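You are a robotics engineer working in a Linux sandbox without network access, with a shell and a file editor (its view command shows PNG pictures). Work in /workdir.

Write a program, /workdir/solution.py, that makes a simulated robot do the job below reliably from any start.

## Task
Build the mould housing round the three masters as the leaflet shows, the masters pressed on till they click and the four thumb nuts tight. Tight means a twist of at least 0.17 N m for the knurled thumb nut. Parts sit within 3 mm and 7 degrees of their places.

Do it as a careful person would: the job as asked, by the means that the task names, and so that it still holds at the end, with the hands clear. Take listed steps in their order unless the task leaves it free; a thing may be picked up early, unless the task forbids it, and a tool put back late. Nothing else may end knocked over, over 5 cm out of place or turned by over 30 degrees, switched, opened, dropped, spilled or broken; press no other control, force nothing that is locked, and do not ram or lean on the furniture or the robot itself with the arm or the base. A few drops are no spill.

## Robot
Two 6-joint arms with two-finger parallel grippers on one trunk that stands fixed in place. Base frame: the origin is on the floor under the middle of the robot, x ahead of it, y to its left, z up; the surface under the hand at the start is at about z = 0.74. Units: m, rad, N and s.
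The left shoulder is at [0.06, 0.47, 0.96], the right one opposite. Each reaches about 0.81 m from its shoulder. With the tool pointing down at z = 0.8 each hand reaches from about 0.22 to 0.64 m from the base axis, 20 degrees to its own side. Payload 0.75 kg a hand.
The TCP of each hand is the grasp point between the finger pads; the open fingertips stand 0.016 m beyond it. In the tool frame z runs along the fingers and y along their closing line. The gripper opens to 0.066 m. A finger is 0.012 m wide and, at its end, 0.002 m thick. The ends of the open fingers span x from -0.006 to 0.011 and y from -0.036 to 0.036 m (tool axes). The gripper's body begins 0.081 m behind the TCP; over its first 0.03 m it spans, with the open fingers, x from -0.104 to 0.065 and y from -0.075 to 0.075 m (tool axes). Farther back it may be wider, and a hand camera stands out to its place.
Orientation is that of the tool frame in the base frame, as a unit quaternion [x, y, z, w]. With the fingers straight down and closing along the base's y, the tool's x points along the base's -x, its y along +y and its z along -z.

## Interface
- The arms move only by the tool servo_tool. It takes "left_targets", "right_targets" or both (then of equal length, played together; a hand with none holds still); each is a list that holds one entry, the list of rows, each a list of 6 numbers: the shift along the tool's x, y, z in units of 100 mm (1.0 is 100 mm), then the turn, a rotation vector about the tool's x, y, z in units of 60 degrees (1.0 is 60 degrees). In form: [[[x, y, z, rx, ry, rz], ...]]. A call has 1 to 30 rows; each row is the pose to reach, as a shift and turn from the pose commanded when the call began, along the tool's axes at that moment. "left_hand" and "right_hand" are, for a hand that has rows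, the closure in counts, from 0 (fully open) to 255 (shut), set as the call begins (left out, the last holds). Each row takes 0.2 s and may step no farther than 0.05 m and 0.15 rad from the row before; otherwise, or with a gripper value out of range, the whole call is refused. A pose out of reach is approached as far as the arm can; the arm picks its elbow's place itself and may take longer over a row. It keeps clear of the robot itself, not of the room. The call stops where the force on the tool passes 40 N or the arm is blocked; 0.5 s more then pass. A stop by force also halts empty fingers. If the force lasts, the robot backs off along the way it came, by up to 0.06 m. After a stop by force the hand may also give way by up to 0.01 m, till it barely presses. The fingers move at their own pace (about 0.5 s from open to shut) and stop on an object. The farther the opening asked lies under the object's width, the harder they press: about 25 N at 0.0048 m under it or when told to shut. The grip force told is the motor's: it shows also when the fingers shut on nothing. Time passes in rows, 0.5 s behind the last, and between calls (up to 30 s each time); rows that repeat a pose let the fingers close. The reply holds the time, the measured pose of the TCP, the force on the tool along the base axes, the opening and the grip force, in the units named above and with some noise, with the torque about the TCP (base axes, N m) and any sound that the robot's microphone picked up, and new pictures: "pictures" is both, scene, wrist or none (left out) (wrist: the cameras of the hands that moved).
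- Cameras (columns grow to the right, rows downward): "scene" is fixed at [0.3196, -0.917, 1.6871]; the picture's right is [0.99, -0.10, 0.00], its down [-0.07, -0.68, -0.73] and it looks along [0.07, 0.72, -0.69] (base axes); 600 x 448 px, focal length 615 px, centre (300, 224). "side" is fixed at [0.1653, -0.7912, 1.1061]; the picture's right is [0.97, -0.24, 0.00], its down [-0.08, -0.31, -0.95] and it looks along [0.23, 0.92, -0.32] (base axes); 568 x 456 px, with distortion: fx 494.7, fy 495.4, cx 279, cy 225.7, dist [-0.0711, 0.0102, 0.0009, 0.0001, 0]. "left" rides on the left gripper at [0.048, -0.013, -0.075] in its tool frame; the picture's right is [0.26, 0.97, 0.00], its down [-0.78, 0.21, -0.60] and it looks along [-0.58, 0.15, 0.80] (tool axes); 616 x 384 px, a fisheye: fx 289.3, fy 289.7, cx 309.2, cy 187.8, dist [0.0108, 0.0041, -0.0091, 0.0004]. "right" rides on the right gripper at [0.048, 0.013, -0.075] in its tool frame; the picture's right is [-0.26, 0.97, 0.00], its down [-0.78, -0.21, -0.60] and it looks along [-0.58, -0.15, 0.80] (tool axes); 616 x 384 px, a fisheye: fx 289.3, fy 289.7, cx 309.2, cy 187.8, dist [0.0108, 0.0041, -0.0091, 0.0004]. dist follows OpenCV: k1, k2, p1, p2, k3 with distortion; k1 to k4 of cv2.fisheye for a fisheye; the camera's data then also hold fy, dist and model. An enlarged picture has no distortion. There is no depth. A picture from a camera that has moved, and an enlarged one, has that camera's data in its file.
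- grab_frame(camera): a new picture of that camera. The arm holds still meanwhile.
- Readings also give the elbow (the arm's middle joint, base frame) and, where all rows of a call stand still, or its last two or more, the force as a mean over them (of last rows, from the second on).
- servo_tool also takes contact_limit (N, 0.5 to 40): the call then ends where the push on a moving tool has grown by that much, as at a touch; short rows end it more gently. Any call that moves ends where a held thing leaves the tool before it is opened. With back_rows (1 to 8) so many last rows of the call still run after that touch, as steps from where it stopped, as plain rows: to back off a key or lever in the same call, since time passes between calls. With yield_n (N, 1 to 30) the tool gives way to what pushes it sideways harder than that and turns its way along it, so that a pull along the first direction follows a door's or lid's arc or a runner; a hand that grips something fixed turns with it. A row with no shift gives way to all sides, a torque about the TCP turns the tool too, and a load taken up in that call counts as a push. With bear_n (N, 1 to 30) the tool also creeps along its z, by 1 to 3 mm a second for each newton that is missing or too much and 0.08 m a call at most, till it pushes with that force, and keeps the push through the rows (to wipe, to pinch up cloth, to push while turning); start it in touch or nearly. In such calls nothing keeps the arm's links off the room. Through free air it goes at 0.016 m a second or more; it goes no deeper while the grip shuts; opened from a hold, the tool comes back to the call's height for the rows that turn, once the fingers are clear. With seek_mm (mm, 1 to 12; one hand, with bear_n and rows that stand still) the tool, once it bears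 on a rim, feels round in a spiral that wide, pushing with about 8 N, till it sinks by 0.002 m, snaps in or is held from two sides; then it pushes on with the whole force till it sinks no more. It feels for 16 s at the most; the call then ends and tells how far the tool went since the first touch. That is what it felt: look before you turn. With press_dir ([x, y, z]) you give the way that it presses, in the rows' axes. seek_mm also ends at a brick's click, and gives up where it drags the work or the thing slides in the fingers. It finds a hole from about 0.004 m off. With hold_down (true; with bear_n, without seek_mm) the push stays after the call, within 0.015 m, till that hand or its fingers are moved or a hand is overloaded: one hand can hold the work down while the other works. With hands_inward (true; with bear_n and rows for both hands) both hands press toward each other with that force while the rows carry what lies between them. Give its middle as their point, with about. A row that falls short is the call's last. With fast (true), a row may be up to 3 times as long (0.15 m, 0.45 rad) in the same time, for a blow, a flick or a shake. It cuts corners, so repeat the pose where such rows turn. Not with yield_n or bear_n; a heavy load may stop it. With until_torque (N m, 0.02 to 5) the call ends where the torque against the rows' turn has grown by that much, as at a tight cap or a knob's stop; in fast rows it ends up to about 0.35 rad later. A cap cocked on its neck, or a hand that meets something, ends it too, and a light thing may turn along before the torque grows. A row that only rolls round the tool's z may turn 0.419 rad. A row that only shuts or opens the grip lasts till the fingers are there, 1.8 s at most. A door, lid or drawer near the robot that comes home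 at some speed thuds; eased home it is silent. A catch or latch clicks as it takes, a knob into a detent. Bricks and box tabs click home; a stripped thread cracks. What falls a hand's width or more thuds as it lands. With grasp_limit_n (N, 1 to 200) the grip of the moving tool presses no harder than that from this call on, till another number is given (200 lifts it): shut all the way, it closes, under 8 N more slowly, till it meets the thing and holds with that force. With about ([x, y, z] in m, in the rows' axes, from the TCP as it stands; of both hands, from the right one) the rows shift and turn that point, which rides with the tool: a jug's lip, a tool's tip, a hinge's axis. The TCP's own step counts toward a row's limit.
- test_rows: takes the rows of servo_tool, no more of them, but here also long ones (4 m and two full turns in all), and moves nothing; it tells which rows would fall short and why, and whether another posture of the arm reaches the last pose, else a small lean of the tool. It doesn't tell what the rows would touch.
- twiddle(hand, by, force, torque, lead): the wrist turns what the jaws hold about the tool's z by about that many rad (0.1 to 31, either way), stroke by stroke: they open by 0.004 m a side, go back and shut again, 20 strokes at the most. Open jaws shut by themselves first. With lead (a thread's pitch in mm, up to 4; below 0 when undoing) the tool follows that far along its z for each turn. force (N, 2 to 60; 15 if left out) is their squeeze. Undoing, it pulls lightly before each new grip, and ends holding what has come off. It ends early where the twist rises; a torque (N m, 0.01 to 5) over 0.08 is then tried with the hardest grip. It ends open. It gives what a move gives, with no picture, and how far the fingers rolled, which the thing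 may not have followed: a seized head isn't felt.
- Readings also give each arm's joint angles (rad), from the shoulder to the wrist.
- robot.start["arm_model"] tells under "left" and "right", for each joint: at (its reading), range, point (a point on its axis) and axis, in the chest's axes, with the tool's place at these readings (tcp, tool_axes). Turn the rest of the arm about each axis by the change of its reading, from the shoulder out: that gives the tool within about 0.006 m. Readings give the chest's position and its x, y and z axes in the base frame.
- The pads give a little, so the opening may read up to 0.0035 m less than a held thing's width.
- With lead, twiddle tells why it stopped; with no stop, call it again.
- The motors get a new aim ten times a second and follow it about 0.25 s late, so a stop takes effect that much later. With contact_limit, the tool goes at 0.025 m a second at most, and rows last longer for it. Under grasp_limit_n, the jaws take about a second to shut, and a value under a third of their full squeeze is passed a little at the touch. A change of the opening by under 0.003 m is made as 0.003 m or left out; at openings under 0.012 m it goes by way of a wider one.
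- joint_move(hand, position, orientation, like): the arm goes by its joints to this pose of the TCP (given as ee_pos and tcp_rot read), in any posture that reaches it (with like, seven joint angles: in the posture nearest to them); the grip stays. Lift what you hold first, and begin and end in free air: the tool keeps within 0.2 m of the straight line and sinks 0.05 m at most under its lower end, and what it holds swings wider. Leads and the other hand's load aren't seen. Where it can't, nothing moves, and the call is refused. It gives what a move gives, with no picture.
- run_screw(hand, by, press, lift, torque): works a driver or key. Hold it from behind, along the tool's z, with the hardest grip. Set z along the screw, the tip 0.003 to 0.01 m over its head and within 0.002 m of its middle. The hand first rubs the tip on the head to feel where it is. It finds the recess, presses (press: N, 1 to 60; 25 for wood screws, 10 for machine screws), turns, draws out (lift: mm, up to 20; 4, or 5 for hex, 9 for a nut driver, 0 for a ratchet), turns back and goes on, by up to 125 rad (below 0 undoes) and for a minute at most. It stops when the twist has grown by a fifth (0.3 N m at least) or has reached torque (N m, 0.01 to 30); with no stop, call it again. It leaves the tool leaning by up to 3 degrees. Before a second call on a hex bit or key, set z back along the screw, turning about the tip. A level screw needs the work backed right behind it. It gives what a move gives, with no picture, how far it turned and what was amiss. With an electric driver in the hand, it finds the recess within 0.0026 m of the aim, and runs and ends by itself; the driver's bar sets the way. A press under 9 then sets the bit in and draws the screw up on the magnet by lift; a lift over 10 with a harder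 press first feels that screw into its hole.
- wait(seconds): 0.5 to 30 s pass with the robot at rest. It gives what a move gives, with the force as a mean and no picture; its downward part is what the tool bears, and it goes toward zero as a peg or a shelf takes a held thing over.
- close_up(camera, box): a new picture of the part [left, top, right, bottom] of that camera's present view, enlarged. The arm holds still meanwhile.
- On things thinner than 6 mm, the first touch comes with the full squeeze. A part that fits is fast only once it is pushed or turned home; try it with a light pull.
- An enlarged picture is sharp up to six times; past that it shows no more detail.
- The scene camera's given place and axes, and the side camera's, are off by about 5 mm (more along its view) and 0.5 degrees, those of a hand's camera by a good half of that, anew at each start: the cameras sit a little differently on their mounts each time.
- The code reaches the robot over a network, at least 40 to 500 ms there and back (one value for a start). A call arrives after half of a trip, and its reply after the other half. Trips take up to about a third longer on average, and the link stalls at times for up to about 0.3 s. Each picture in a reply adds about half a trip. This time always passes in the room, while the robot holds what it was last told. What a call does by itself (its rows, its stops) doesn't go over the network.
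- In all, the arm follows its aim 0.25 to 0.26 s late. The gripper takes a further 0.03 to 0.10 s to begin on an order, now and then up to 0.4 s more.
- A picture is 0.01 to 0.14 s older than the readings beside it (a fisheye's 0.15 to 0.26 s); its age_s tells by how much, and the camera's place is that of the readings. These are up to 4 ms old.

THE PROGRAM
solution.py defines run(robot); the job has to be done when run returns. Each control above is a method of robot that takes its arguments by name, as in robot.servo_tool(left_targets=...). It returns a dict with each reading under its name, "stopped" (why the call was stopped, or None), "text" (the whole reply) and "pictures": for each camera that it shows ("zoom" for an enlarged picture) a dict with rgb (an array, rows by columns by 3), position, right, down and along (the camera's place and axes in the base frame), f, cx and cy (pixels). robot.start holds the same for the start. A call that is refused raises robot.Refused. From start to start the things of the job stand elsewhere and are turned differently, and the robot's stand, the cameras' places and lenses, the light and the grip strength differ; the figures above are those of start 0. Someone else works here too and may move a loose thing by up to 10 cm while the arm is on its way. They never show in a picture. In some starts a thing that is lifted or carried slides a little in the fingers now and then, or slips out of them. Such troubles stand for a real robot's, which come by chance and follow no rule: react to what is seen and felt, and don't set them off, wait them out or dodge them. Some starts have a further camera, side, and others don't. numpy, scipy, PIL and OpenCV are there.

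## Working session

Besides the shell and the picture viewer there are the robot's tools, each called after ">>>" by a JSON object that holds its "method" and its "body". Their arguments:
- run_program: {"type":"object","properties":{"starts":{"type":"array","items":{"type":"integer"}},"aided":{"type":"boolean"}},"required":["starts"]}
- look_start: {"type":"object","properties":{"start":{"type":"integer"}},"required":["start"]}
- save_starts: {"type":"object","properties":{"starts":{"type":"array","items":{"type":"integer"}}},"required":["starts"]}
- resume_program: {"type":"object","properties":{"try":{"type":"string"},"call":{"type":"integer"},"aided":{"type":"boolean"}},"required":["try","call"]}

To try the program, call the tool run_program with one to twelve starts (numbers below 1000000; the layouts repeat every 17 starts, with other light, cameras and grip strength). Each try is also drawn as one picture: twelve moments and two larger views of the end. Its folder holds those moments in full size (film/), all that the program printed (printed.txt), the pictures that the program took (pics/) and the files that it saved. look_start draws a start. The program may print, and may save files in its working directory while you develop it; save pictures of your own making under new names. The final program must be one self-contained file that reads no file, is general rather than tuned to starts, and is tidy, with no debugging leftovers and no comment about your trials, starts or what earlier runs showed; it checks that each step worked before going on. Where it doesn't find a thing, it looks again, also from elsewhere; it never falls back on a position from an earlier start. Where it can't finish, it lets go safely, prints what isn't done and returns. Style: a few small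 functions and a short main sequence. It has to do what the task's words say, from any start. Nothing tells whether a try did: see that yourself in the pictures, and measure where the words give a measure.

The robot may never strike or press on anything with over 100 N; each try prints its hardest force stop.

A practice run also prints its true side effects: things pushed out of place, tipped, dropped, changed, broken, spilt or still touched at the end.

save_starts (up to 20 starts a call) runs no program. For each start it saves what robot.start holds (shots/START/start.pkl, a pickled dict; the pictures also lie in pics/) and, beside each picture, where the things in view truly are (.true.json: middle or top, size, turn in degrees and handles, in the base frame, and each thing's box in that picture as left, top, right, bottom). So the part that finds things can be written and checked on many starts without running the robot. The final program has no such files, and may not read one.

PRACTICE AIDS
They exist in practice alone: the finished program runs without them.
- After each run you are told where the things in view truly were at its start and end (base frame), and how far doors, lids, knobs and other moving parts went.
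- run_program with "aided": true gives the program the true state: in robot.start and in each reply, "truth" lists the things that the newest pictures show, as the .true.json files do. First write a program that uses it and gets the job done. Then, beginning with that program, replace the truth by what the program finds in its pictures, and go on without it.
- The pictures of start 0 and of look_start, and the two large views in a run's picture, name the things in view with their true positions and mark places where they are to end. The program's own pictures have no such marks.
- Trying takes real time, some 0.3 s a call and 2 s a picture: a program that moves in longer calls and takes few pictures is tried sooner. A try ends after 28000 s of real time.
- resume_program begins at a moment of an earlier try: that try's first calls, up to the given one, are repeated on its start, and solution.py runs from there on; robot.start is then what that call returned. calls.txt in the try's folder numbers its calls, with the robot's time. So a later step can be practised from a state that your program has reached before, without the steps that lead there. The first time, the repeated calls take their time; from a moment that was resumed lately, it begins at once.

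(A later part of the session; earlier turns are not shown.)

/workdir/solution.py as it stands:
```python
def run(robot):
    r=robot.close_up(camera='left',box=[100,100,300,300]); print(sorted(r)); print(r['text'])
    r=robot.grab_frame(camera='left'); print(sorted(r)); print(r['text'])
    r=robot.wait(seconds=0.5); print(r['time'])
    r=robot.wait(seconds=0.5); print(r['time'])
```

```bash
cd /workdir && wc -l src/*.py && cat mk.sh && ls runs | tail -20
```

```text
   115 src/a_math.py
   132 src/ba_shapes.py
   144 src/bb_kit.py
   212 src/c_vision.py
   177 src/d_arm.py
    95 src/e_calib.py
    89 src/f_scene.py
   158 src/g_bench.py
   201 src/h_plan.py
   155 src/i_find.py
   315 src/j_hands.py
   144 src/k_nuts.py
   170 src/m_main.py
  2107 total
#!/bin/bash
# ./mk.sh ["python statements appended"]
cd /workdir; cat src/[a-p]*.py exp/lib.py > solution.py; echo "$1" >> solution.py; python3 -m py_compile solution.py && echo built
028_start19
028_start22
028_start27
028_start29
028_start30
028_start31
029_start22
030_start34
030_start35
030_start36
030_start37
030_start38
030_start40
030_start41
030_start42
030_start43
030_start44
030_start45
030_start50
031_start0
```

```bash
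cd /workdir && cat src/a_math.py src/ba_shapes.py src/bb_kit.py
```

```text
import contextlib
import functools
import itertools

import cv2
import numpy as np
from scipy.spatial import ConvexHull
from scipy.spatial.transform import Rotation

MM = 0.001
DEG = np.pi / 180
UP = np.array([0.0, 0.0, 1.0])


class Trouble(Exception):
    """A step did not work out."""


# ---------------------------------------------------------------- rigid motions

def unit(v):
    v = np.asarray(v, float)
    return v / np.maximum(np.linalg.norm(v, axis=-1, keepdims=True), 1e-12)


def pose(p=(0, 0, 0), R=np.eye(3)):
    """The 4 x 4 matrix of a place and a rotation; stacks of either give a stack."""
    p = np.asarray(p, float)
    T = np.zeros(np.broadcast_shapes(p.shape[:-1], R.shape[:-2]) + (4, 4))
    T[..., :3, :3], T[..., :3, 3], T[..., 3, 3] = R, p, 1
    return T


def shift(x=0.0, y=0.0, z=0.0):
    return pose(np.stack(np.broadcast_arrays(x, y, z), -1))


def turn(vector):
    vector = np.asarray(vector, float)
    return pose(R=Rotation.from_rotvec(vector.reshape(-1, 3)).as_matrix().reshape(vector.shape + (3,)))


def rot_x(a):
    return turn(np.multiply.outer(a, (1, 0, 0)))


def rot_y(a):
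    return turn(np.multiply.outer(a, (0, 1, 0)))


def rot_z(a):
    return turn(np.multiply.outer(a, (0, 0, 1)))


def inv(T):
    R = np.swapaxes(T[..., :3, :3], -1, -2)
    return pose(-(R @ T[..., :3, 3:])[..., 0], R)


def apply(T, points):
    points = np.asarray(points, float)
    if points.ndim == 1:
        return T[..., :3, :3] @ points + T[..., :3, 3]
    return points @ np.swapaxes(T[..., :3, :3], -1, -2) + T[..., None, :3, 3]


def about(point, T):
    """The motion T, made about a point instead of the origin."""
    return pose(point) @ T @ pose(-np.asarray(point))


def to_vector(T):
    """Shift and rotation vector of a pose."""
    turns = Rotation.from_matrix(T[..., :3, :3].reshape(-1, 3, 3)).as_rotvec()
    return np.concatenate([T[..., :3, 3], turns.reshape(T.shape[:-2] + (3,))], -1)


def from_vector(v):
    return pose(v[..., :3], turn(v[..., 3:])[..., :3, :3])


def between(A, B, shares):
    """Poses at these shares of the straight way from A to B."""
    return A @ from_vector(np.multiply.outer(shares, to_vector(inv(A) @ B)))


def gap(A, B):
    """Distance and angle between two poses."""
    v = to_vector(inv(A) @ B)
    return np.linalg.norm(v[..., :3], axis=-1), np.linalg.norm(v[..., 3:], axis=-1)


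def swing(a, b):
    """The shortest turn that takes direction a to direction b."""
    return turn(unit(np.cross(a, b)) * np.arctan2(np.linalg.norm(np.cross(a, b)), np.dot(a, b)))


def wrap(a, period=2 * np.pi):
    return (a + period / 2) % period - period / 2


def best_of(options):
    """The option whose first entry is the greatest."""
    return max(options, key=lambda option: option[0])


def doubt(shift_mm, turn_deg):
    """Covariance of a pose from its standard deviations, one for all axes or one for each."""
    return np.diag(np.r_[np.ones(3) * shift_mm * MM, np.ones(3) * turn_deg * DEG] ** 2)


def seen_from(T, spread):
    """A covariance given along the base's axes, along those of a pose."""
    turned = np.kron(np.eye(2), T[:3, :3].T)
    return turned @ spread @ turned.T


# ---------------------------------------------------------------- shapes

class Solid:
    """A convex body, kept as its bounding planes."""

    def __init__(self, points):
        hull = ConvexHull(points)
        self.planes = np.unique(hull.equations.round(6), axis=0)
        self.corners, self.facets = hull.points[hull.vertices], hull.points[hull.simplices]
        self.middle = self.corners.mean(0)
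        self.radius = np.linalg.norm(self.corners - self.middle, axis=1).max()

    def distance(self, points):
        return (points @ self.planes[:, :3].T + self.planes[:, 3]).max(-1)

    def skin(self, step):
        """Points all over the surface, no more than about a step apart."""
        points = []
        for a, b, c in self.facets:
            n = int(max(np.linalg.norm([a - b, b - c, c - a], axis=1)) / step) + 1
            u, v = np.nonzero(np.add.outer(np.arange(n + 1), np.arange(n + 1)) <= n)
            points.append(a + np.outer(u, b - a) / n + np.outer(v, c - a) / n)
        points = np.concatenate([self.corners] + points)
        return points[np.unique(np.floor(points / step), axis=0, return_index=True)[1]]

    def hides(self, eye, points, grow):
        """Which of the points cannot be seen from the eye because of this body."""
        sight = points - eye
        to_middle = self.middle - eye
        along = np.clip(sight @ to_middle / (sight * sight).sum(1), 0, 1)
        near = np.linalg.norm(along[:, None] * sight - to_middle, axis=1) < self.radius + 2 * abs(grow)
        rate = sight[near] @ self.planes[:, :3].T
        rate[np.abs(rate) < 1e-12] = 1e-12
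        meet = (grow - self.planes[:, :3] @ eye - self.planes[:, 3]) / rate
        enter = np.where(rate < 0, meet, 0).max(1)
        near[near] = enter < np.minimum(np.where(rate > 0, meet, 1).min(1), 1)
        return near


EDGE = np.dtype([("at", float, 3), ("along", float, 3), ("face", float, 3), ("other", float, 3),
                 ("kind", int), ("tone", int)])
SMOOTH, CREASE, MARK = range(3)
TONES = ("any", "white", "red", "orange", "purple", "brass", "blue", "black")


def edge_points(starts, ends, faces, others, kind, tone, step):
    """Points strung along straight edges, each with the normals of the two faces that meet there."""
    length = np.linalg.norm(ends - starts, axis=1)
    count = np.where(length > 1e-6, np.maximum(np.round(length / step), 1), 0).astype(int)
    which = np.repeat(np.arange(len(count)), count)
    share = (np.arange(len(which)) - np.repeat(np.cumsum(count) - count, count) + 0.5) / count[which]
    edges = np.zeros(len(which), EDGE)
    edges["at"] = starts[which] + share[:, None] * (ends - starts)[which]
    edges["along"] = unit(ends - starts)[which]
    edges["face"], edges["other"] = faces[which], others[which]
    if kind is None:
        kind = np.where((edges["face"] * edges["other"]).sum(1) < 0.93, CREASE, SMOOTH)
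    edges["kind"], edges["tone"] = kind, TONES.index(tone)
    return edges


def loft(rings, tone="any", step=1.5 * MM, foot=True):
    """Edges of the closed surface through a stack of anticlockwise rings, the lowest first."""
    rings = np.asarray(rings, float)
    ahead = np.roll(rings, -1, 1)
    sides = unit(np.cross(ahead[1:] - rings[:-1], rings[1:] - ahead[:-1]))
    cap = np.broadcast_to([0, 0, 1.0], (1,) + rings.shape[1:])
    faces = np.concatenate([-cap, sides, cap])
    first = 0 if foot else 1
    around = [a[first:].reshape(-1, 3) for a in (rings, ahead, faces[1:], faces[:-1])]
    upward = [a.reshape(-1, 3) for a in (rings[:-1], rings[1:], sides, np.roll(sides, 1, 1))]
    return np.concatenate([edge_points(*lines, None, tone, step) for lines in (around, upward)])


def mark(ring, facing=1, tone="any", step=1.5 * MM):
    """Edges of a patch or an opening in a level face that looks up (1) or down (-1)."""
    ahead = np.roll(ring, -1, 0)
    normal = np.broadcast_to([0, 0, float(facing)], ring.shape)
    return edge_points(ring, ahead, normal, unit(np.cross(ahead - ring, [0, 0, 1.0])), MARK, tone, step)


def ring(outline, z, at=(0, 0)):
    """A level ring in metres from an outline, a height and a middle in millimetres."""
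    outline = np.asarray(outline, float) + at
    return np.c_[outline, np.full(len(outline), z)] * MM


def circle(radius, sides=36):
    angle = np.arange(sides) * 2 * np.pi / sides
    return radius * np.c_[np.cos(angle), np.sin(angle)]


def oblong(x, y, corner=0.0):
    """Outline of a rectangle with these half sizes and this corner radius."""
    signs = np.array([[1, 1], [-1, 1], [-1, -1], [1, -1]])
    if not corner:
        return signs * [x, y]
    arcs = [np.roll(circle(corner, 20), -5 * k, 0)[:6] for k in range(4)]
    return np.concatenate([sign * [x - corner, y - corner] + arc for sign, arc in zip(signs, arcs)])


def prism(outline, low, high, at=(0, 0)):
    return np.array([ring(outline, low, at), ring(outline, high, at)])


def lathe(profile, sides=36, at=(0, 0)):
    return np.array([ring(circle(radius, sides), z, at) for radius, z in profile])


class Shape:
    """Edges to be matched in pictures, and convex bodies for what hides or hits what."""

    def __init__(self, edges, bodies):
        self.edges = np.concatenate(edges) if edges else np.zeros(0, EDGE)
        self.solids = [Solid(np.reshape(points, (-1, 3))) for points in bodies]
        self.corners = np.concatenate([solid.corners for solid in self.solids])

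    def distance(self, points):
        return np.min([solid.distance(points) for solid in self.solids], 0)

    @functools.cache
    def skin(self, step):
        points = np.concatenate([solid.skin(step) for solid in self.solids])
        return points[self.distance(points) > -0.5 * MM]

    def hides(self, eye, points, grow):
        hidden = np.zeros(len(points), bool)
        for solid in self.solids:
            hidden |= solid.hides(eye, points, grow)
        return hidden


# ---------------------------------------------------------------- the kit, in millimetres

STUDS = np.array([[-45, 75], [-45, -75], [45, 75], [45, -75]])
STUD_TOP, POCKET_DEPTH, BOARD_DEPTH, TABLE_DEPTH = 57.3, 3, 12, 23
PEG_PITCH, PEG_TOP = 40, 6.2
FINGERTIP, PINCH = np.array([3.75, 0, 15.5]) * MM, np.array([3.75, 0, 14.5]) * MM


def plate_shape():
    edges = [mark(ring(oblong(67.5, 97.5, 5), 0), 1, "white", 3 * MM),
             mark(ring(oblong(3.25, 54.75), 0, (-62.5, 0)), 1, "red", 3 * MM)]
    bodies = [prism(oblong(67.5, 97.5), -BOARD_DEPTH, 0)]
    for at in STUDS:
        edges.append(mark(ring(oblong(12.88, 12.88), 0, at), 1, "any", 3 * MM))
        stud = [(2.5, 0), (2.5, STUD_TOP - 6), (2.5, STUD_TOP - 1.5), (1.3, STUD_TOP)]
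        edges += [loft(lathe(part, 20, at), step=step * MM, foot=False) for part, step in ((stud[:2], 3), (stud[1:], 0.5))]
        bodies.append(lathe(stud[::2], 8, at))
    for y in (-PEG_PITCH, 0, PEG_PITCH):
        peg = [(3, 0), (3, PEG_TOP - 1), (2, PEG_TOP)]
        edges.append(loft(lathe(peg, 20, (0, y))))
        bodies.append(lathe(peg[:2], 8, (0, y)))
    return Shape(edges, bodies)


def master_shape(tone, *pieces):
    """A master from pieces, each a profile and its number of sides, with the hole in its foot."""
    hole = mark(ring(circle(3.5, 24), pieces[0][0][0][1]), -1)
    return Shape([loft(lathe(profile, sides), tone) for profile, sides in pieces] + [hole],
                 [lathe(profile, min(sides, 18)) for profile, sides in pieces])


def post_shape():
    side = np.r_[[[11.88, -2.9], [5.95, -2.9], [5.95, 2.9], [11.88, 2.9]], oblong(11.88, 11.88, 1.3)[:6]]
    outline = np.concatenate([side @ np.linalg.matrix_power([[0, 1], [-1, 0]], k) for k in range(4)])
    bores = [mark(ring(circle(3.5, 24), 23.9 * end), end) for end in (1, -1)]
    corners = [prism(oblong(4.49, 4.49), -23.9, 23.9, at) for at in oblong(7.39, 7.39)]
    return Shape([loft(prism(outline, -23.9, 23.9))] + bores, [prism(oblong(5.95, 5.95), -23.9, 23.9)] + corners)


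def wall_shape(half_length):
    slab = prism(oblong(2, half_length), -22, 22)
    return Shape([loft(slab, "blue")], [slab])


def frame_shape():
    edges = [loft(prism(oblong(57, 87, 4), -3, 3), "any", 3 * MM)]
    for face in (1, -1):
        edges.append(mark(ring(oblong(33.2, 63.2, 2.5), 3 * face), face, "any", 3 * MM))
        edges += [mark(ring(circle(3.9, 24), 3 * face, at), face) for at in STUDS]
    bars = [prism(oblong(12, 87), -3, 3, (x, 0)) for x in (45, -45)]
    return Shape(edges, bars + [prism(oblong(57, 12), -3, 3, (0, y)) for y in (75, -75)])


def nut_shape():
    disc, collar = lathe([(12.3, -2.5), (12.3, 6.5)]), lathe([(6, -6.5), (6, -2.5)])
    bores = [mark(ring(circle(2.73, 24), 6.5 * end), end) for end in (1, -1)]
    return Shape([loft(disc, "brass"), loft(collar, "brass")] + bores, [disc[:, ::2], collar[:, ::3]])


def finger_rings(half_opening, side):
    """Cross-sections of a finger in the tool's axes, from its root to its tip."""
    sections = [(-76, -22, 22, 5, 29), (-58, -30, 30, 6, 29), (-25, -15.6, 17, 3.55, 18), (15.5, -1.2, 8.7, -0.35, 1.5)]
    rings = []
    for z, left, right, inner, outer in sections:
        outline = np.array([[right, outer], [left, outer], [left, inner], [right, inner]]) + (0, half_opening)
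        rings.append(ring((outline * (1, side))[::side], z))
    return np.array(rings)


def block(x, y, z):
    return np.array(list(itertools.product(x, y, z))) * MM


@functools.cache
def finger_shape(half_opening):
    fingers = [finger_rings(half_opening, side) for side in (1, -1)]
    return Shape([loft(rings[2:], "black", foot=False) for rings in fingers],
                 [rings[k:k + 2] for rings in fingers for k in (2, 1, 0)])


def palm_shape():
    """The fingers' rail, both camera housings and the wrist."""
    rail = np.r_[block((-23, 23), (-77, 77), (-73, -112)), block((-40, 30), (-30, 30), (-85, -112))]
    cube = np.r_[block((20, 66), (-26, 26), (-86,)), block((52,), (-26, 26), (-98, -73))]
    box = np.r_[block((-122, -40), (-23, 23), (-110, -141)), block((-106,), (-23, 23), (-93,))]
    return Shape([], [rail, cube, box, block((-40, 40), (-40, 40), (-110, -240))])


PLATE, PALM = plate_shape(), palm_shape()


def grasps(width, points, angles, spin=0, roll=0, risk=0):
    """Tool poses that pinch a part at these points across its y (turned by spin and roll), leaned by these angles."""
    turned = rot_z(spin * DEG) @ rot_x(roll * DEG)
    return [(pose(np.array(point) * MM) @ turned @ rot_y(np.pi + side * angle * DEG) @ pose(-PINCH), width * MM, risk)
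            for point in points for angle in angles for side in ((1, -1) if angle % 180 else (1,))]


class Kind:
    """A kind of part: its shape about its middle, the turns that leave it the same, how it lies and how it is held."""

    def __init__(self, name, shape, tone, spins, flips, rests, holds, topple=0, leans=()):
        self.name, self.shape, self.tone, self.round = name, shape, tone, spins == 24
        self.spins, self.flips, self.stances, self.topple = spins, flips, rests, topple
        self.likes = (rot_z(np.arange(spins) * 2 * np.pi / spins) @ rot_y(np.arange(flips) * np.pi)[:, None]).reshape(-1, 4, 4)
        self.rests = [self.grounded(rot_y(tilt * DEG) @ rot_z(spin * DEG)) for tilt, spin in rests]
        self.grasps, self.widths, self.risks = map(np.array, zip(*holds))
        self.lies = [rot_z(np.arange(0, 360 // (flips if tilt % 180 else spins), 15) * DEG) @ rot_y(tilt * DEG) @ rot_z(spin * DEG)
                     for tilt, spin in rests + [(lean, 0) for lean in leans]]
        self.half = np.abs(shape.corners).max(0)

    def grounded(self, T):
        return shift(z=-apply(T, self.shape.corners)[:, 2].min()) @ T


def wall_kind(name, half_length, places):
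    holds = grasps(4, [(0, y, 12) for y in places], (0, 15, 30, 40, 50, 60, 68), 90)
    by_edges = grasps(44, [(0, y, 0) for y in (0, half_length - 12)], (65, 78, 90, 102, 115), roll=90)
    holds += [(T @ shift(z=-1.5 * MM), width, 2) for T, width, _ in by_edges]
    return Kind(name, wall_shape(half_length), "blue", 2, 2, [(0, 0), (90, 0)], holds)


ANGLES = (0, 15, 30, 45, 60, 75, 90, 105, 120, 140)
EGG_PROFILE = [(12.2, -17), (12.2, -7), (12.94, -5), (12.94, -1), (12.5, 3), (11.1, 7), (9.84, 10), (7.8, 13),
               (5.6, 15), (3.55, 16.3), (1, 17)]
EGG = Kind("egg", master_shape("orange", (EGG_PROFILE, 36)), "orange", 24, 1, [(0, 0), (105, 0)],
           grasps(25, [(0, 0, -9)], ANGLES), 24)
CONE = Kind("cone", master_shape("red", ([(12, -18), (12, -7.7), (3.3, 17), (2.6, 18)], 36)), "red", 24, 1,
            [(0, 0), (109, 0)], grasps(24, [(0, 0, -11.5)], ANGLES), 26)
CRYSTAL = Kind("crystal", master_shape("purple", ([(11.1, -18), (11.1, -10.1)], 36), ([(13, -10.1), (13, 6.9), (0.3, 18)], 6)),
               "purple", 6, 1, [(0, 0), (90, 90)],
               grasps(22.5, [(0, 0, -5)], ANGLES[:-1]) + grasps(26, [(0, 0, -3)], ANGLES[3:], 90), 20)
POST = Kind("post", post_shape(), "any", 4, 2, [(0, 0), (90, 0)],
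            grasps(24, [(0, 0, 9)], (0, 15, 30, 40, 50, 60, 75, 90)) + grasps(32.6, [(0, 0, 9)], (30, 40, 50), 45, risk=3)
            + grasps(48, [(0, 0, 0)], (0, 15, 30, 45), roll=90, risk=1), 10)
LONG_WALL, SHORT_WALL = wall_kind("long wall", 68, (-52, -26, 0, 26, 52)), wall_kind("short wall", 38, (-20, 0, 20))
FRAME = Kind("frame", frame_shape(), "black", 2, 2, [(0, 0)],
             grasps(24, [(0, 75, -0.5)], (0, 15, 30)) + grasps(24, [(45, y, -0.5) for y in (-20, 0, 20)], (0, 15, 30), 90))
NUT = Kind("nut", nut_shape(), "brass", 24, 1, [(0, 0), (90, 0), (180, 0)],
           grasps(24.6, [(0, 0, 1)], (0, 15, 30, 40, 50, 60, 90, 130, 180)), 24, leans=(28, 55))
MASTERS, WALLS = (EGG, CRYSTAL, CONE), (LONG_WALL, SHORT_WALL)
KIT = {FRAME: 1, LONG_WALL: 2, SHORT_WALL: 2, EGG: 1, CRYSTAL: 1, CONE: 1, NUT: 4, POST: 4}
```

```bash
cd /workdir && cat src/c_vision.py src/d_arm.py
```

```text
# ---------------------------------------------------------------- pictures

class View:
    """A picture and its camera; T takes the camera's axes (right, down, along) to the base frame."""

    def __init__(self, picture):
        self.rgb = picture["rgb"]
        axes = np.c_[picture["right"], picture["down"], picture["along"]]
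        self.T = pose(picture["position"], Rotation.from_matrix(axes).as_matrix())
        self.focal = np.array([picture["f"], picture.get("fy", picture["f"])])
        self.centre = np.array([picture["cx"], picture["cy"]]) - 0.5
        self.fisheye = picture.get("model") == "fisheye"
        self.dist = picture.get("dist", np.zeros(4))
        self.size = np.array(self.rgb.shape[1::-1])
        self.screens, self.slopes = [], {}

    def bend(self, a):
        k = self.dist
        if self.fisheye:
            return a * (1 + a ** 2 * (k[0] + a ** 2 * (k[1] + a ** 2 * (k[2] + a ** 2 * k[3]))))
        return a * (1 + a ** 2 * (k[0] + a ** 2 * k[1]))

    def project(self, points):
        """Pixels of points given in the camera's axes."""
        off = np.maximum(np.hypot(points[..., 0], points[..., 1]), 1e-9)
        if self.fisheye:
            a = np.minimum(np.arctan2(off, points[..., 2]), 1.4)
        else:
            a = np.minimum(off / np.maximum(points[..., 2], 1e-6), 1.7)
        return points[..., :2] * (self.bend(a) / off)[..., None] * self.focal + self.centre

    def pixels(self, points):
        return self.project(apply(inv(self.T), points))

    def rays(self, pixels):
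        """Directions in the base frame in which these pixels look."""
        flat = (np.asarray(pixels, float) - self.centre) / self.focal
        bent = np.maximum(np.linalg.norm(flat, axis=-1, keepdims=True), 1e-9)
        a = bent
        for _ in range(5):
            a = a + bent - self.bend(a)
        a = a if self.fisheye else np.arctan(a)
        return np.concatenate([flat / bent * np.sin(a), np.cos(a)], -1) @ self.T[:3, :3].T

    def ground(self, pixels, height):
        """Where the pixels' rays meet a level plane."""
        rays = self.rays(pixels)
        return self.T[:3, 3] + rays * (height - self.T[2, 3]) / np.minimum(rays[..., 2:], -1e-3)

    def inside(self, pixels, margin=3):
        return ((pixels > margin) & (pixels < self.size - 1 - margin)).all(-1)

    def sample(self, pixels, image=None):
        image = self.rgb if image is None else image
        grid = np.asarray(pixels, np.float32).reshape(len(pixels), -1, 2)
        colours = cv2.remap(image, grid, None, cv2.INTER_LINEAR, borderMode=cv2.BORDER_REPLICATE)
        return colours.reshape(pixels.shape[:-1] + image.shape[2:]).astype(np.float32)

    def shows(self, grid, screens=()):
        """Where a fine grid of points is not hidden."""
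        coarse = grid[1::3, 1::3]
        seen = self.clear(coarse.reshape(-1, 3), screens, 3 * MM).reshape(coarse.shape[:2]).astype(np.uint8)
        return cv2.resize(seen, grid.shape[1::-1], interpolation=cv2.INTER_NEAREST) > 0

    def slope(self, tone, blur):
        """The gradient of a tone's level, or of the brightness."""
        if (tone, blur) not in self.slopes:
            blurred = cv2.GaussianBlur(self.rgb.astype(np.float32), (0, 0), 0.7 * blur)
            level = tone_level(blurred, TONES[tone]) if tone else blurred.mean(2)
            self.slopes[tone, blur] = np.dstack(np.gradient(level)[::-1]) * blur
        return self.slopes[tone, blur]

    def clear(self, points, screens=(), grow=1.0 * MM):
        """Which points of the base frame are in the picture and not behind one of the screens."""
        seen = self.inside(self.pixels(points))
        for shape, T in list(screens) + self.screens:
            back = inv(T)
            seen[seen] = ~shape.hides(apply(back, self.T[:3, 3]), apply(back, points[seen]), grow)
        return seen


def tone_level(colours, tone):
    """How much of a tone the colours have, on about the scale of the grey levels."""
    r, g, b = np.moveaxis(colours, -1, 0)
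    light = 40 + (r + g + b) / 3
    if tone == "white":
        return np.minimum(np.minimum(r, g), b)
    if tone == "black":
        return -1.5 * np.maximum(np.maximum(r, g), b)
    excess = {"red": r - np.maximum(g, b), "orange": r - b, "purple": (r + b) / 2 - g,
              "brass": (r + g) / 2 - b, "blue": b - r}[tone]
    return 120 * excess / light


def visible_edges(view, shape, T, screens=(), limit=500):
    """The shape's edge points that show in the view, their pixels and their outward normals there."""
    edges, eye = shape.edges, apply(inv(T), view.T[:3, 3])
    sight = unit(eye - edges["at"])
    a, b = (sight * edges["face"]).sum(1), (sight * edges["other"]).sum(1)
    outline = (a > 0) != (b > 0)
    shows = np.choose(edges["kind"], [outline, (a > 0) | (b > 0), a > 0.1])
    shows &= np.abs((sight * edges["along"]).sum(1)) < 0.97
    edges, outline = edges[shows], outline[shows]
    shows = view.clear(apply(T, edges["at"]), screens)
    shows[shows] = ~shape.hides(eye, edges["at"][shows], -0.15 * MM)
    keep = np.flatnonzero(shows)[::int(shows.sum() // limit) + 1]
    edges = edges[keep]
    edges["tone"][~outline[keep] & (edges["kind"] == CREASE) & (edges["tone"] != 1)] = 0
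    local = inv(view.T) @ T
    at = view.project(apply(local, edges["at"]))
    normal = unit(view.project(apply(local, edges["at"] + 0.1 * MM * edges["along"])) - at) @ [[0, -1], [1, 0]]
    outward = np.where((edges["kind"] == MARK)[:, None] | (edges["tone"] == 1)[:, None],
                       edges["other"], edges["face"] + edges["other"])
    outward = view.project(apply(local, edges["at"] + 0.1 * MM * outward)) - at
    return edges, at, normal * np.where((outward * normal).sum(1) < 0, -1, 1)[:, None]


def edge_strength(view, edges, at, normal, reach):
    """Contrast across each edge point, for every pixel from -reach to reach along its normal."""
    steps = np.arange(-reach - 1, reach + 2)
    line = at[:, None] + steps[:, None] * normal[:, None]
    side = normal[:, None, ::-1] * [1, -1]
    colours = sum(view.sample(line + k * side) for k in (-1.5, 0, 1.5)) / 3
    strength = np.linalg.norm(colours[:, 2:] - colours[:, :-2], axis=2) / np.sqrt(3)
    for tone in set(edges["tone"]) - {0}:
        mine = edges["tone"] == tone
        level = tone_level(colours[mine], TONES[tone])
        strength[mine] = np.maximum(level[:, :-2] - level[:, 2:], 0)
    return strength * view.inside(line[:, 1:-1], 1)


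def edge_peaks(strength, count=4):
    """Offsets and weights of the strongest steps in each row."""
    left, mid, right = strength[:, :-2], strength[:, 1:-1], strength[:, 2:]
    height = np.where((mid > left) & (mid >= right) & (mid > 4), mid, 0)
    offset = np.arange(mid.shape[1]) - mid.shape[1] // 2 + 0.5 * (right - left) / np.maximum(2 * mid - left - right, 1e-3)
    best = np.argsort(-height, 1)[:, :count]
    height = np.take_along_axis(height, best, 1)
    return np.take_along_axis(offset, best, 1), height ** 2 / (height ** 2 + 15 ** 2)


def edge_rates(view, T, points, normal):
    """How far the edge points move along their normals for each small motion of the pose."""
    local = inv(view.T) @ T
    at = view.project(apply(local, points))
    moves = [np.broadcast_to(axis, points.shape) for axis in np.eye(3)] + [np.cross(axis, points) for axis in np.eye(3)]
    moved = view.project(apply(local, points + 1e-5 * np.array(moves)))
    return ((moved - at) * normal).sum(2).T / 1e-5


class Fit:
    """A pose found in pictures: support is the share of the edge points that were seen where expected."""

    def __init__(self, T, support=0.0, count=0, information=None):
        self.T, self.support, self.count, self.information = T, support, count, information


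def fit_pose(views, shape, T, spread, screens=(), reaches=(14, 7, 4)):
    """Refine a shape's pose on its edges; spread is the doubt (6 x 6 covariance) in its own axes."""
    prior, expected = np.linalg.inv(spread), T
    for reach in reaches:
        rates, offsets, weights, tones = [], [], [], []
        for view in views:
            edges, at, normal = visible_edges(view, shape, T, screens)
            if len(edges):
                offset, weight = edge_peaks(edge_strength(view, edges, at, normal, reach))
                rates.append(edge_rates(view, T, edges["at"], normal))
                offsets.append(offset)
                weights.append(weight)
                tones.append(edges["tone"])
        if sum(map(len, rates)) < 12:
            return Fit(expected, information=prior)
        rates, offsets, weights, tones = map(np.concatenate, (rates, offsets, weights, tones))
        drift, step = to_vector(inv(expected) @ T), np.zeros(6)
        for width in np.geomspace(reach / 2.5, max(reach / 8, 0.6), 7):
            miss = offsets - (rates @ step)[:, None]
            share = weights * np.exp(-0.5 * (miss / width) ** 2)
            share /= share.sum(1, keepdims=True) + 0.1
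            trust = share.sum(1) / (2.5 * width) ** 2
            information = rates.T @ (rates * trust[:, None])
            pull = rates.T @ (share * offsets).sum(1) / (2.5 * width) ** 2
            step = np.linalg.solve(information + prior, pull - prior @ drift)
        T = T @ from_vector(step)
    leeway = np.maximum(0.3 * MM * np.linalg.norm(rates[:, :3], axis=1), 1)[:, None]
    found = (weights * np.exp(-0.5 * ((offsets - (rates @ step)[:, None]) / leeway) ** 2)).max(1)
    support = np.average(found, weights=np.where((tones == 0) & (leeway[:, 0] > 1), 0.3, 1))
    return Fit(T, support, len(rates), information)


def slid(views, shape, T, slides, blur, screens=()):
    """How well a shape's edges match after the best of some shifts, and its pose then."""
    score, count = np.zeros(len(slides)), 20
    for view in views:
        edges, at, normal = visible_edges(view, shape, T, screens, 150)
        offsets = view.pixels(T[:3, 3] + slides) - view.pixels(T[:3, 3])
        count += len(edges)
        for tone in set(edges["tone"]):
            mine = edges["tone"] == tone
            pixels = at[mine] + offsets[:, None]
            fall = -(view.sample(pixels, view.slope(tone, blur)) * normal[mine]).sum(2)
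            score += (np.clip(fall if tone else 0.6 * abs(fall), 0, 20 if tone else 10) * view.inside(pixels)).sum(1)
    return score.max() / count, pose(slides[score.argmax()]) @ T


def nudged(view, shape, guesses, reach):
    """The guess whose edges match best when it is slid across the picture by up to reach pixels."""
    stride, middle = max(reach // 18, 2), guesses[0][:3, 3]
    rays = view.rays(view.pixels(middle) + np.mgrid[-reach:reach + 1:stride, -reach:reach + 1:stride].reshape(2, -1).T)
    slides = view.T[:3, 3] + rays * np.linalg.norm(middle - view.T[:3, 3]) - middle
    return best_of(slid([view], shape, T, slides, stride) for T in guesses)[1]


# ---------------------------------------------------------------- arms

UPPER_ARM, ELBOW_OFFSET, FOREARM, HAND = 0.3, 0.05955, 0.3, 0.19975
JOINT_LOW = np.array([-2.9, -1.7, 0.33, -2.7, 0.2, -2.95])
JOINT_HIGH = np.array([2.9, 1.25, 3.0, 2.7, 2.12, 2.95])
FRICTION = np.array([[4, 2, 9, 3, 3, 4], [0, 22, 0, 0, 0, 0]]) * 1e-3
WEIGHT = np.array([[0, 2, -6, 0, -2, 0], [0, -52, 0, 0, 0, 0]]) * 1e-3
STIFFNESS = np.array([43, 265, 227, 10.4, 37, 10.4])
OPENING, SIDE_LIMIT = 66 * MM, 0.56


def forward(shoulder, q):
    """Tool pose at these six joint angles."""
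    q = np.moveaxis(q, -1, 0)
    elbow = pose(shoulder) @ rot_z(q[0]) @ rot_y(q[1]) @ shift(ELBOW_OFFSET, 0, UPPER_ARM)
    wrist = elbow @ rot_y(q[2]) @ rot_z(q[3]) @ shift(z=FOREARM)
    return wrist @ rot_y(q[4]) @ rot_z(q[5]) @ shift(z=HAND)


def backward(shoulder, T):
    """Joint angles for a tool pose, with the elbow up."""
    x, y, z = np.moveaxis(T[..., :3, 3] - HAND * T[..., :3, 2] - shoulder, -1, 0)
    upper, slant = np.hypot(ELBOW_OFFSET, UPPER_ARM), np.arctan2(ELBOW_OFFSET, UPPER_ARM)
    bend = np.arccos(np.clip((x * x + y * y + z * z - upper ** 2 - FOREARM ** 2) / (2 * upper * FOREARM), -1, 1))
    waist = np.arctan2(y, x)
    lift = np.arctan2(np.hypot(x, y), z) - np.arctan2(FOREARM * np.sin(bend), upper + FOREARM * np.cos(bend)) - slant
    R = inv(rot_z(waist) @ rot_y(lift + bend + slant)) @ T
    return np.stack([waist, lift, bend + slant, np.arctan2(R[..., 1, 2], R[..., 0, 2]),
                     np.arccos(np.clip(R[..., 2, 2], -1, 1)), np.arctan2(R[..., 2, 1], -R[..., 2, 0])], -1)


def corrected(shoulder, T, errors):
    """Where the tool truly is at a reading, given the errors of the joints' zeros and of the shoulder's place."""
    return forward(shoulder + errors[6:], backward(shoulder, T) + errors[:6])


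def hand_down(p, roll=0.0, lean=0.0, heading=0.0):
    """The tool pointing down, its camera toward the robot; then rolled, and leaned toward a heading."""
    return pose(p) @ rot_z(heading) @ rot_y(-lean) @ rot_z(roll - heading) @ rot_y(np.pi)


class Arm:
    """One arm. All poses are true ones: the readings and commands are corrected by the joints' offsets."""

    def __init__(self, robot, name):
        self.robot, self.name, self.reply = robot, name, robot.start
        self.side = 1 if name == "left" else -1
        self.shoulder = np.array([0.06, 0.47 * self.side, 0.96])
        self.errors, self.droop, self.held, self.hold, self.heard = np.zeros(9), np.zeros(6), None, None, ""
        self.aim, self.adrift, self.unlucky = self.reading(), True, []
        self.lens = View(robot.start["pictures"][name])
        self.eye = inv(self.aim) @ self.lens.T

    def reading(self):
        turned = Rotation.from_quat(self.reply[self.name + "_tcp_rot"]).as_matrix()
        return pose(self.reply[self.name + "_ee_pos"], turned)

    def corrected(self, T):
        return corrected(self.shoulder, T, self.errors)

    @property
    def tool(self):
        return self.corrected(self.reading())

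    @property
    def target(self):
        return self.corrected(self.aim)

    @property
    def width(self):
        return self.reply[self.name + "_width"]

    @property
    def load(self):
        return self.reply[self.name + "_force"][2]

    @property
    def holding(self):
        return self.held is not None and self.width > 0.35 * self.held.kind.widths.min()

    @property
    def fingers(self):
        return finger_shape(round(self.width / 2 / MM))

    def joints(self, T):
        return backward(self.shoulder + self.errors[6:], T) - self.errors[:6]

    def slack(self, T):
        """How far the joints stay from their limits, and the wrist from the table's side; below zero is out of reach."""
        q = self.joints(T)
        beside = SIDE_LIMIT - abs(T[..., 1, 3] - HAND * T[..., 1, 2])
        return np.minimum(np.minimum(q - JOINT_LOW, JOINT_HIGH - q).min(-1), 10 * beside)

    def play(self, poses, opening=None, fast=False):
        """Command a run of poses, one for each row; tells whether it ran to its end."""
        options = {"fast": True} if fast else {}
        if opening is not None:
            options[self.name + "_hand"] = int(round(255 * np.clip(1 - opening / OPENING, 0, 1)))
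        stops = np.r_[[self.aim], forward(self.shoulder, self.joints(np.reshape(poses, (-1, 4, 4))))]
        steps, angles = gap(stops[:-1], stops[1:])
        counts = np.maximum(steps / 0.048, angles / (0.44 if fast else 0.145)).astype(int) + 1
        aims = np.concatenate([between(a, b, np.arange(1, n + 1) / n) for a, b, n in zip(stops, stops[1:], counts)])
        for part in np.array_split(aims, (len(aims) + 20) // 21):
            rows = to_vector(inv(self.aim) @ part) / np.repeat([0.1, np.pi / 3], 3)
            self.take(self.robot.servo_tool(**{self.name + "_targets": [rows.tolist()]}, **options))
            if self.reply["stopped"]:
                self.aim, self.adrift = self.reading(), True
                return False
            self.aim = part[-1]
        return True

    def take(self, reply):
        self.reply = reply
        self.heard += " ".join(line for line in reply["text"].splitlines() if line.startswith("heard"))

    def drive(self, joints, opening=None, fast=False):
        return self.play(forward(self.shoulder + self.errors[6:], joints + self.errors[:6]), opening, fast)

    def follow(self, poses, opening=None, rest=1, free=True, fast=False):
        """Go through poses, commanding each joint ahead by as much as friction and weight hold it back."""
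        q = self.joints(np.r_[[self.tool], poses])
        reach = np.hypot(*(poses[:, :3, 3] - HAND * poses[:, :3, 2] - self.shoulder)[:, :2].T)[:, None]
        friction, weight = (base + reach * rate for base, rate in (FRICTION, WEIGHT))
        sense = np.tanh(np.diff(q, axis=0) / 0.004)
        ahead = q[1:] + friction * sense + weight + self.droop
        done = self.drive(np.r_[ahead, ahead[[-1] * rest]], opening, fast)
        if done and free and len(poses) > 4:
            self.droop += np.clip(q[-1] - self.joints(self.tool), -0.01, 0.01) * (0, 0.3, 0.3, 0, 0.2, 0)
        return done

    def rates(self, point):
        """How a point on the tool moves, and how the tool turns, for each joint."""
        tool = self.tool
        moved = forward(self.shoulder + self.errors[6:], self.joints(tool) + self.errors[:6] + 1e-6 * np.eye(6))
        return np.c_[apply(moved, point) - apply(tool, point), to_vector(moved @ inv(tool))[:, 3:]].T / 1e-6

    def grip(self, opening):
        return self.play(self.target, opening)

    def zero(self):
        """Make the commanded pose a known one."""
        turned = Rotation.from_matrix(self.aim[:3, :3]).as_quat()
        self.take(self.robot.joint_move(hand=self.name, position=self.aim[:3, 3].tolist(), orientation=turned.tolist(),
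                                        like=list(self.reply[self.name + "_joint angles"])))
        self.adrift = False

    def way(self, start, end, step=0.04, angle=0.13):
        """Poses along the even motion of all joints from one pose to another."""
        shoulder = self.shoulder + self.errors[6:]
        q = backward(shoulder, np.array([start, end]))
        count = 1
        while True:
            poses = forward(shoulder, np.linspace(q[0], q[1], count + 1))
            steps, angles = gap(poses[:-1], poses[1:])
            excess = max(steps.max() / step, angles.max() / angle)
            if excess <= 1:
                return poses[1:]
            count = int(np.ceil(count * excess))

    def view(self, picture):
        """A picture from this hand's camera, with the camera's true place and the fingers in front of it."""
        view = View(picture)
        view.read, view.T, view.screens = self.reading(), self.tool @ self.eye, [(self.fingers, self.tool)]
        return view

    def look(self, points=None, margin=12):
        """A picture, enlarged round the points if some are given."""
        if points is None:
            return self.view(self.robot.grab_frame(camera=self.name)["pictures"][self.name])
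        pixels = np.clip(self.lens.project(apply(inv(self.tool @ self.eye), points)), 0, self.lens.size)
        distance = np.linalg.norm(np.mean(points, 0) - (self.tool @ self.eye)[:3, 3])
        half = np.clip(max(np.ptp(pixels, axis=0).max() / 2 + margin, 13 / distance), 55, 170)
        middle = np.clip((pixels.min(0) + pixels.max(0)) / 2, half, self.lens.size - half)
        box = [int(edge) for edge in np.r_[middle - half, middle + half]]
        return self.view(self.robot.close_up(camera=self.name, box=box)["pictures"]["zoom"])
```

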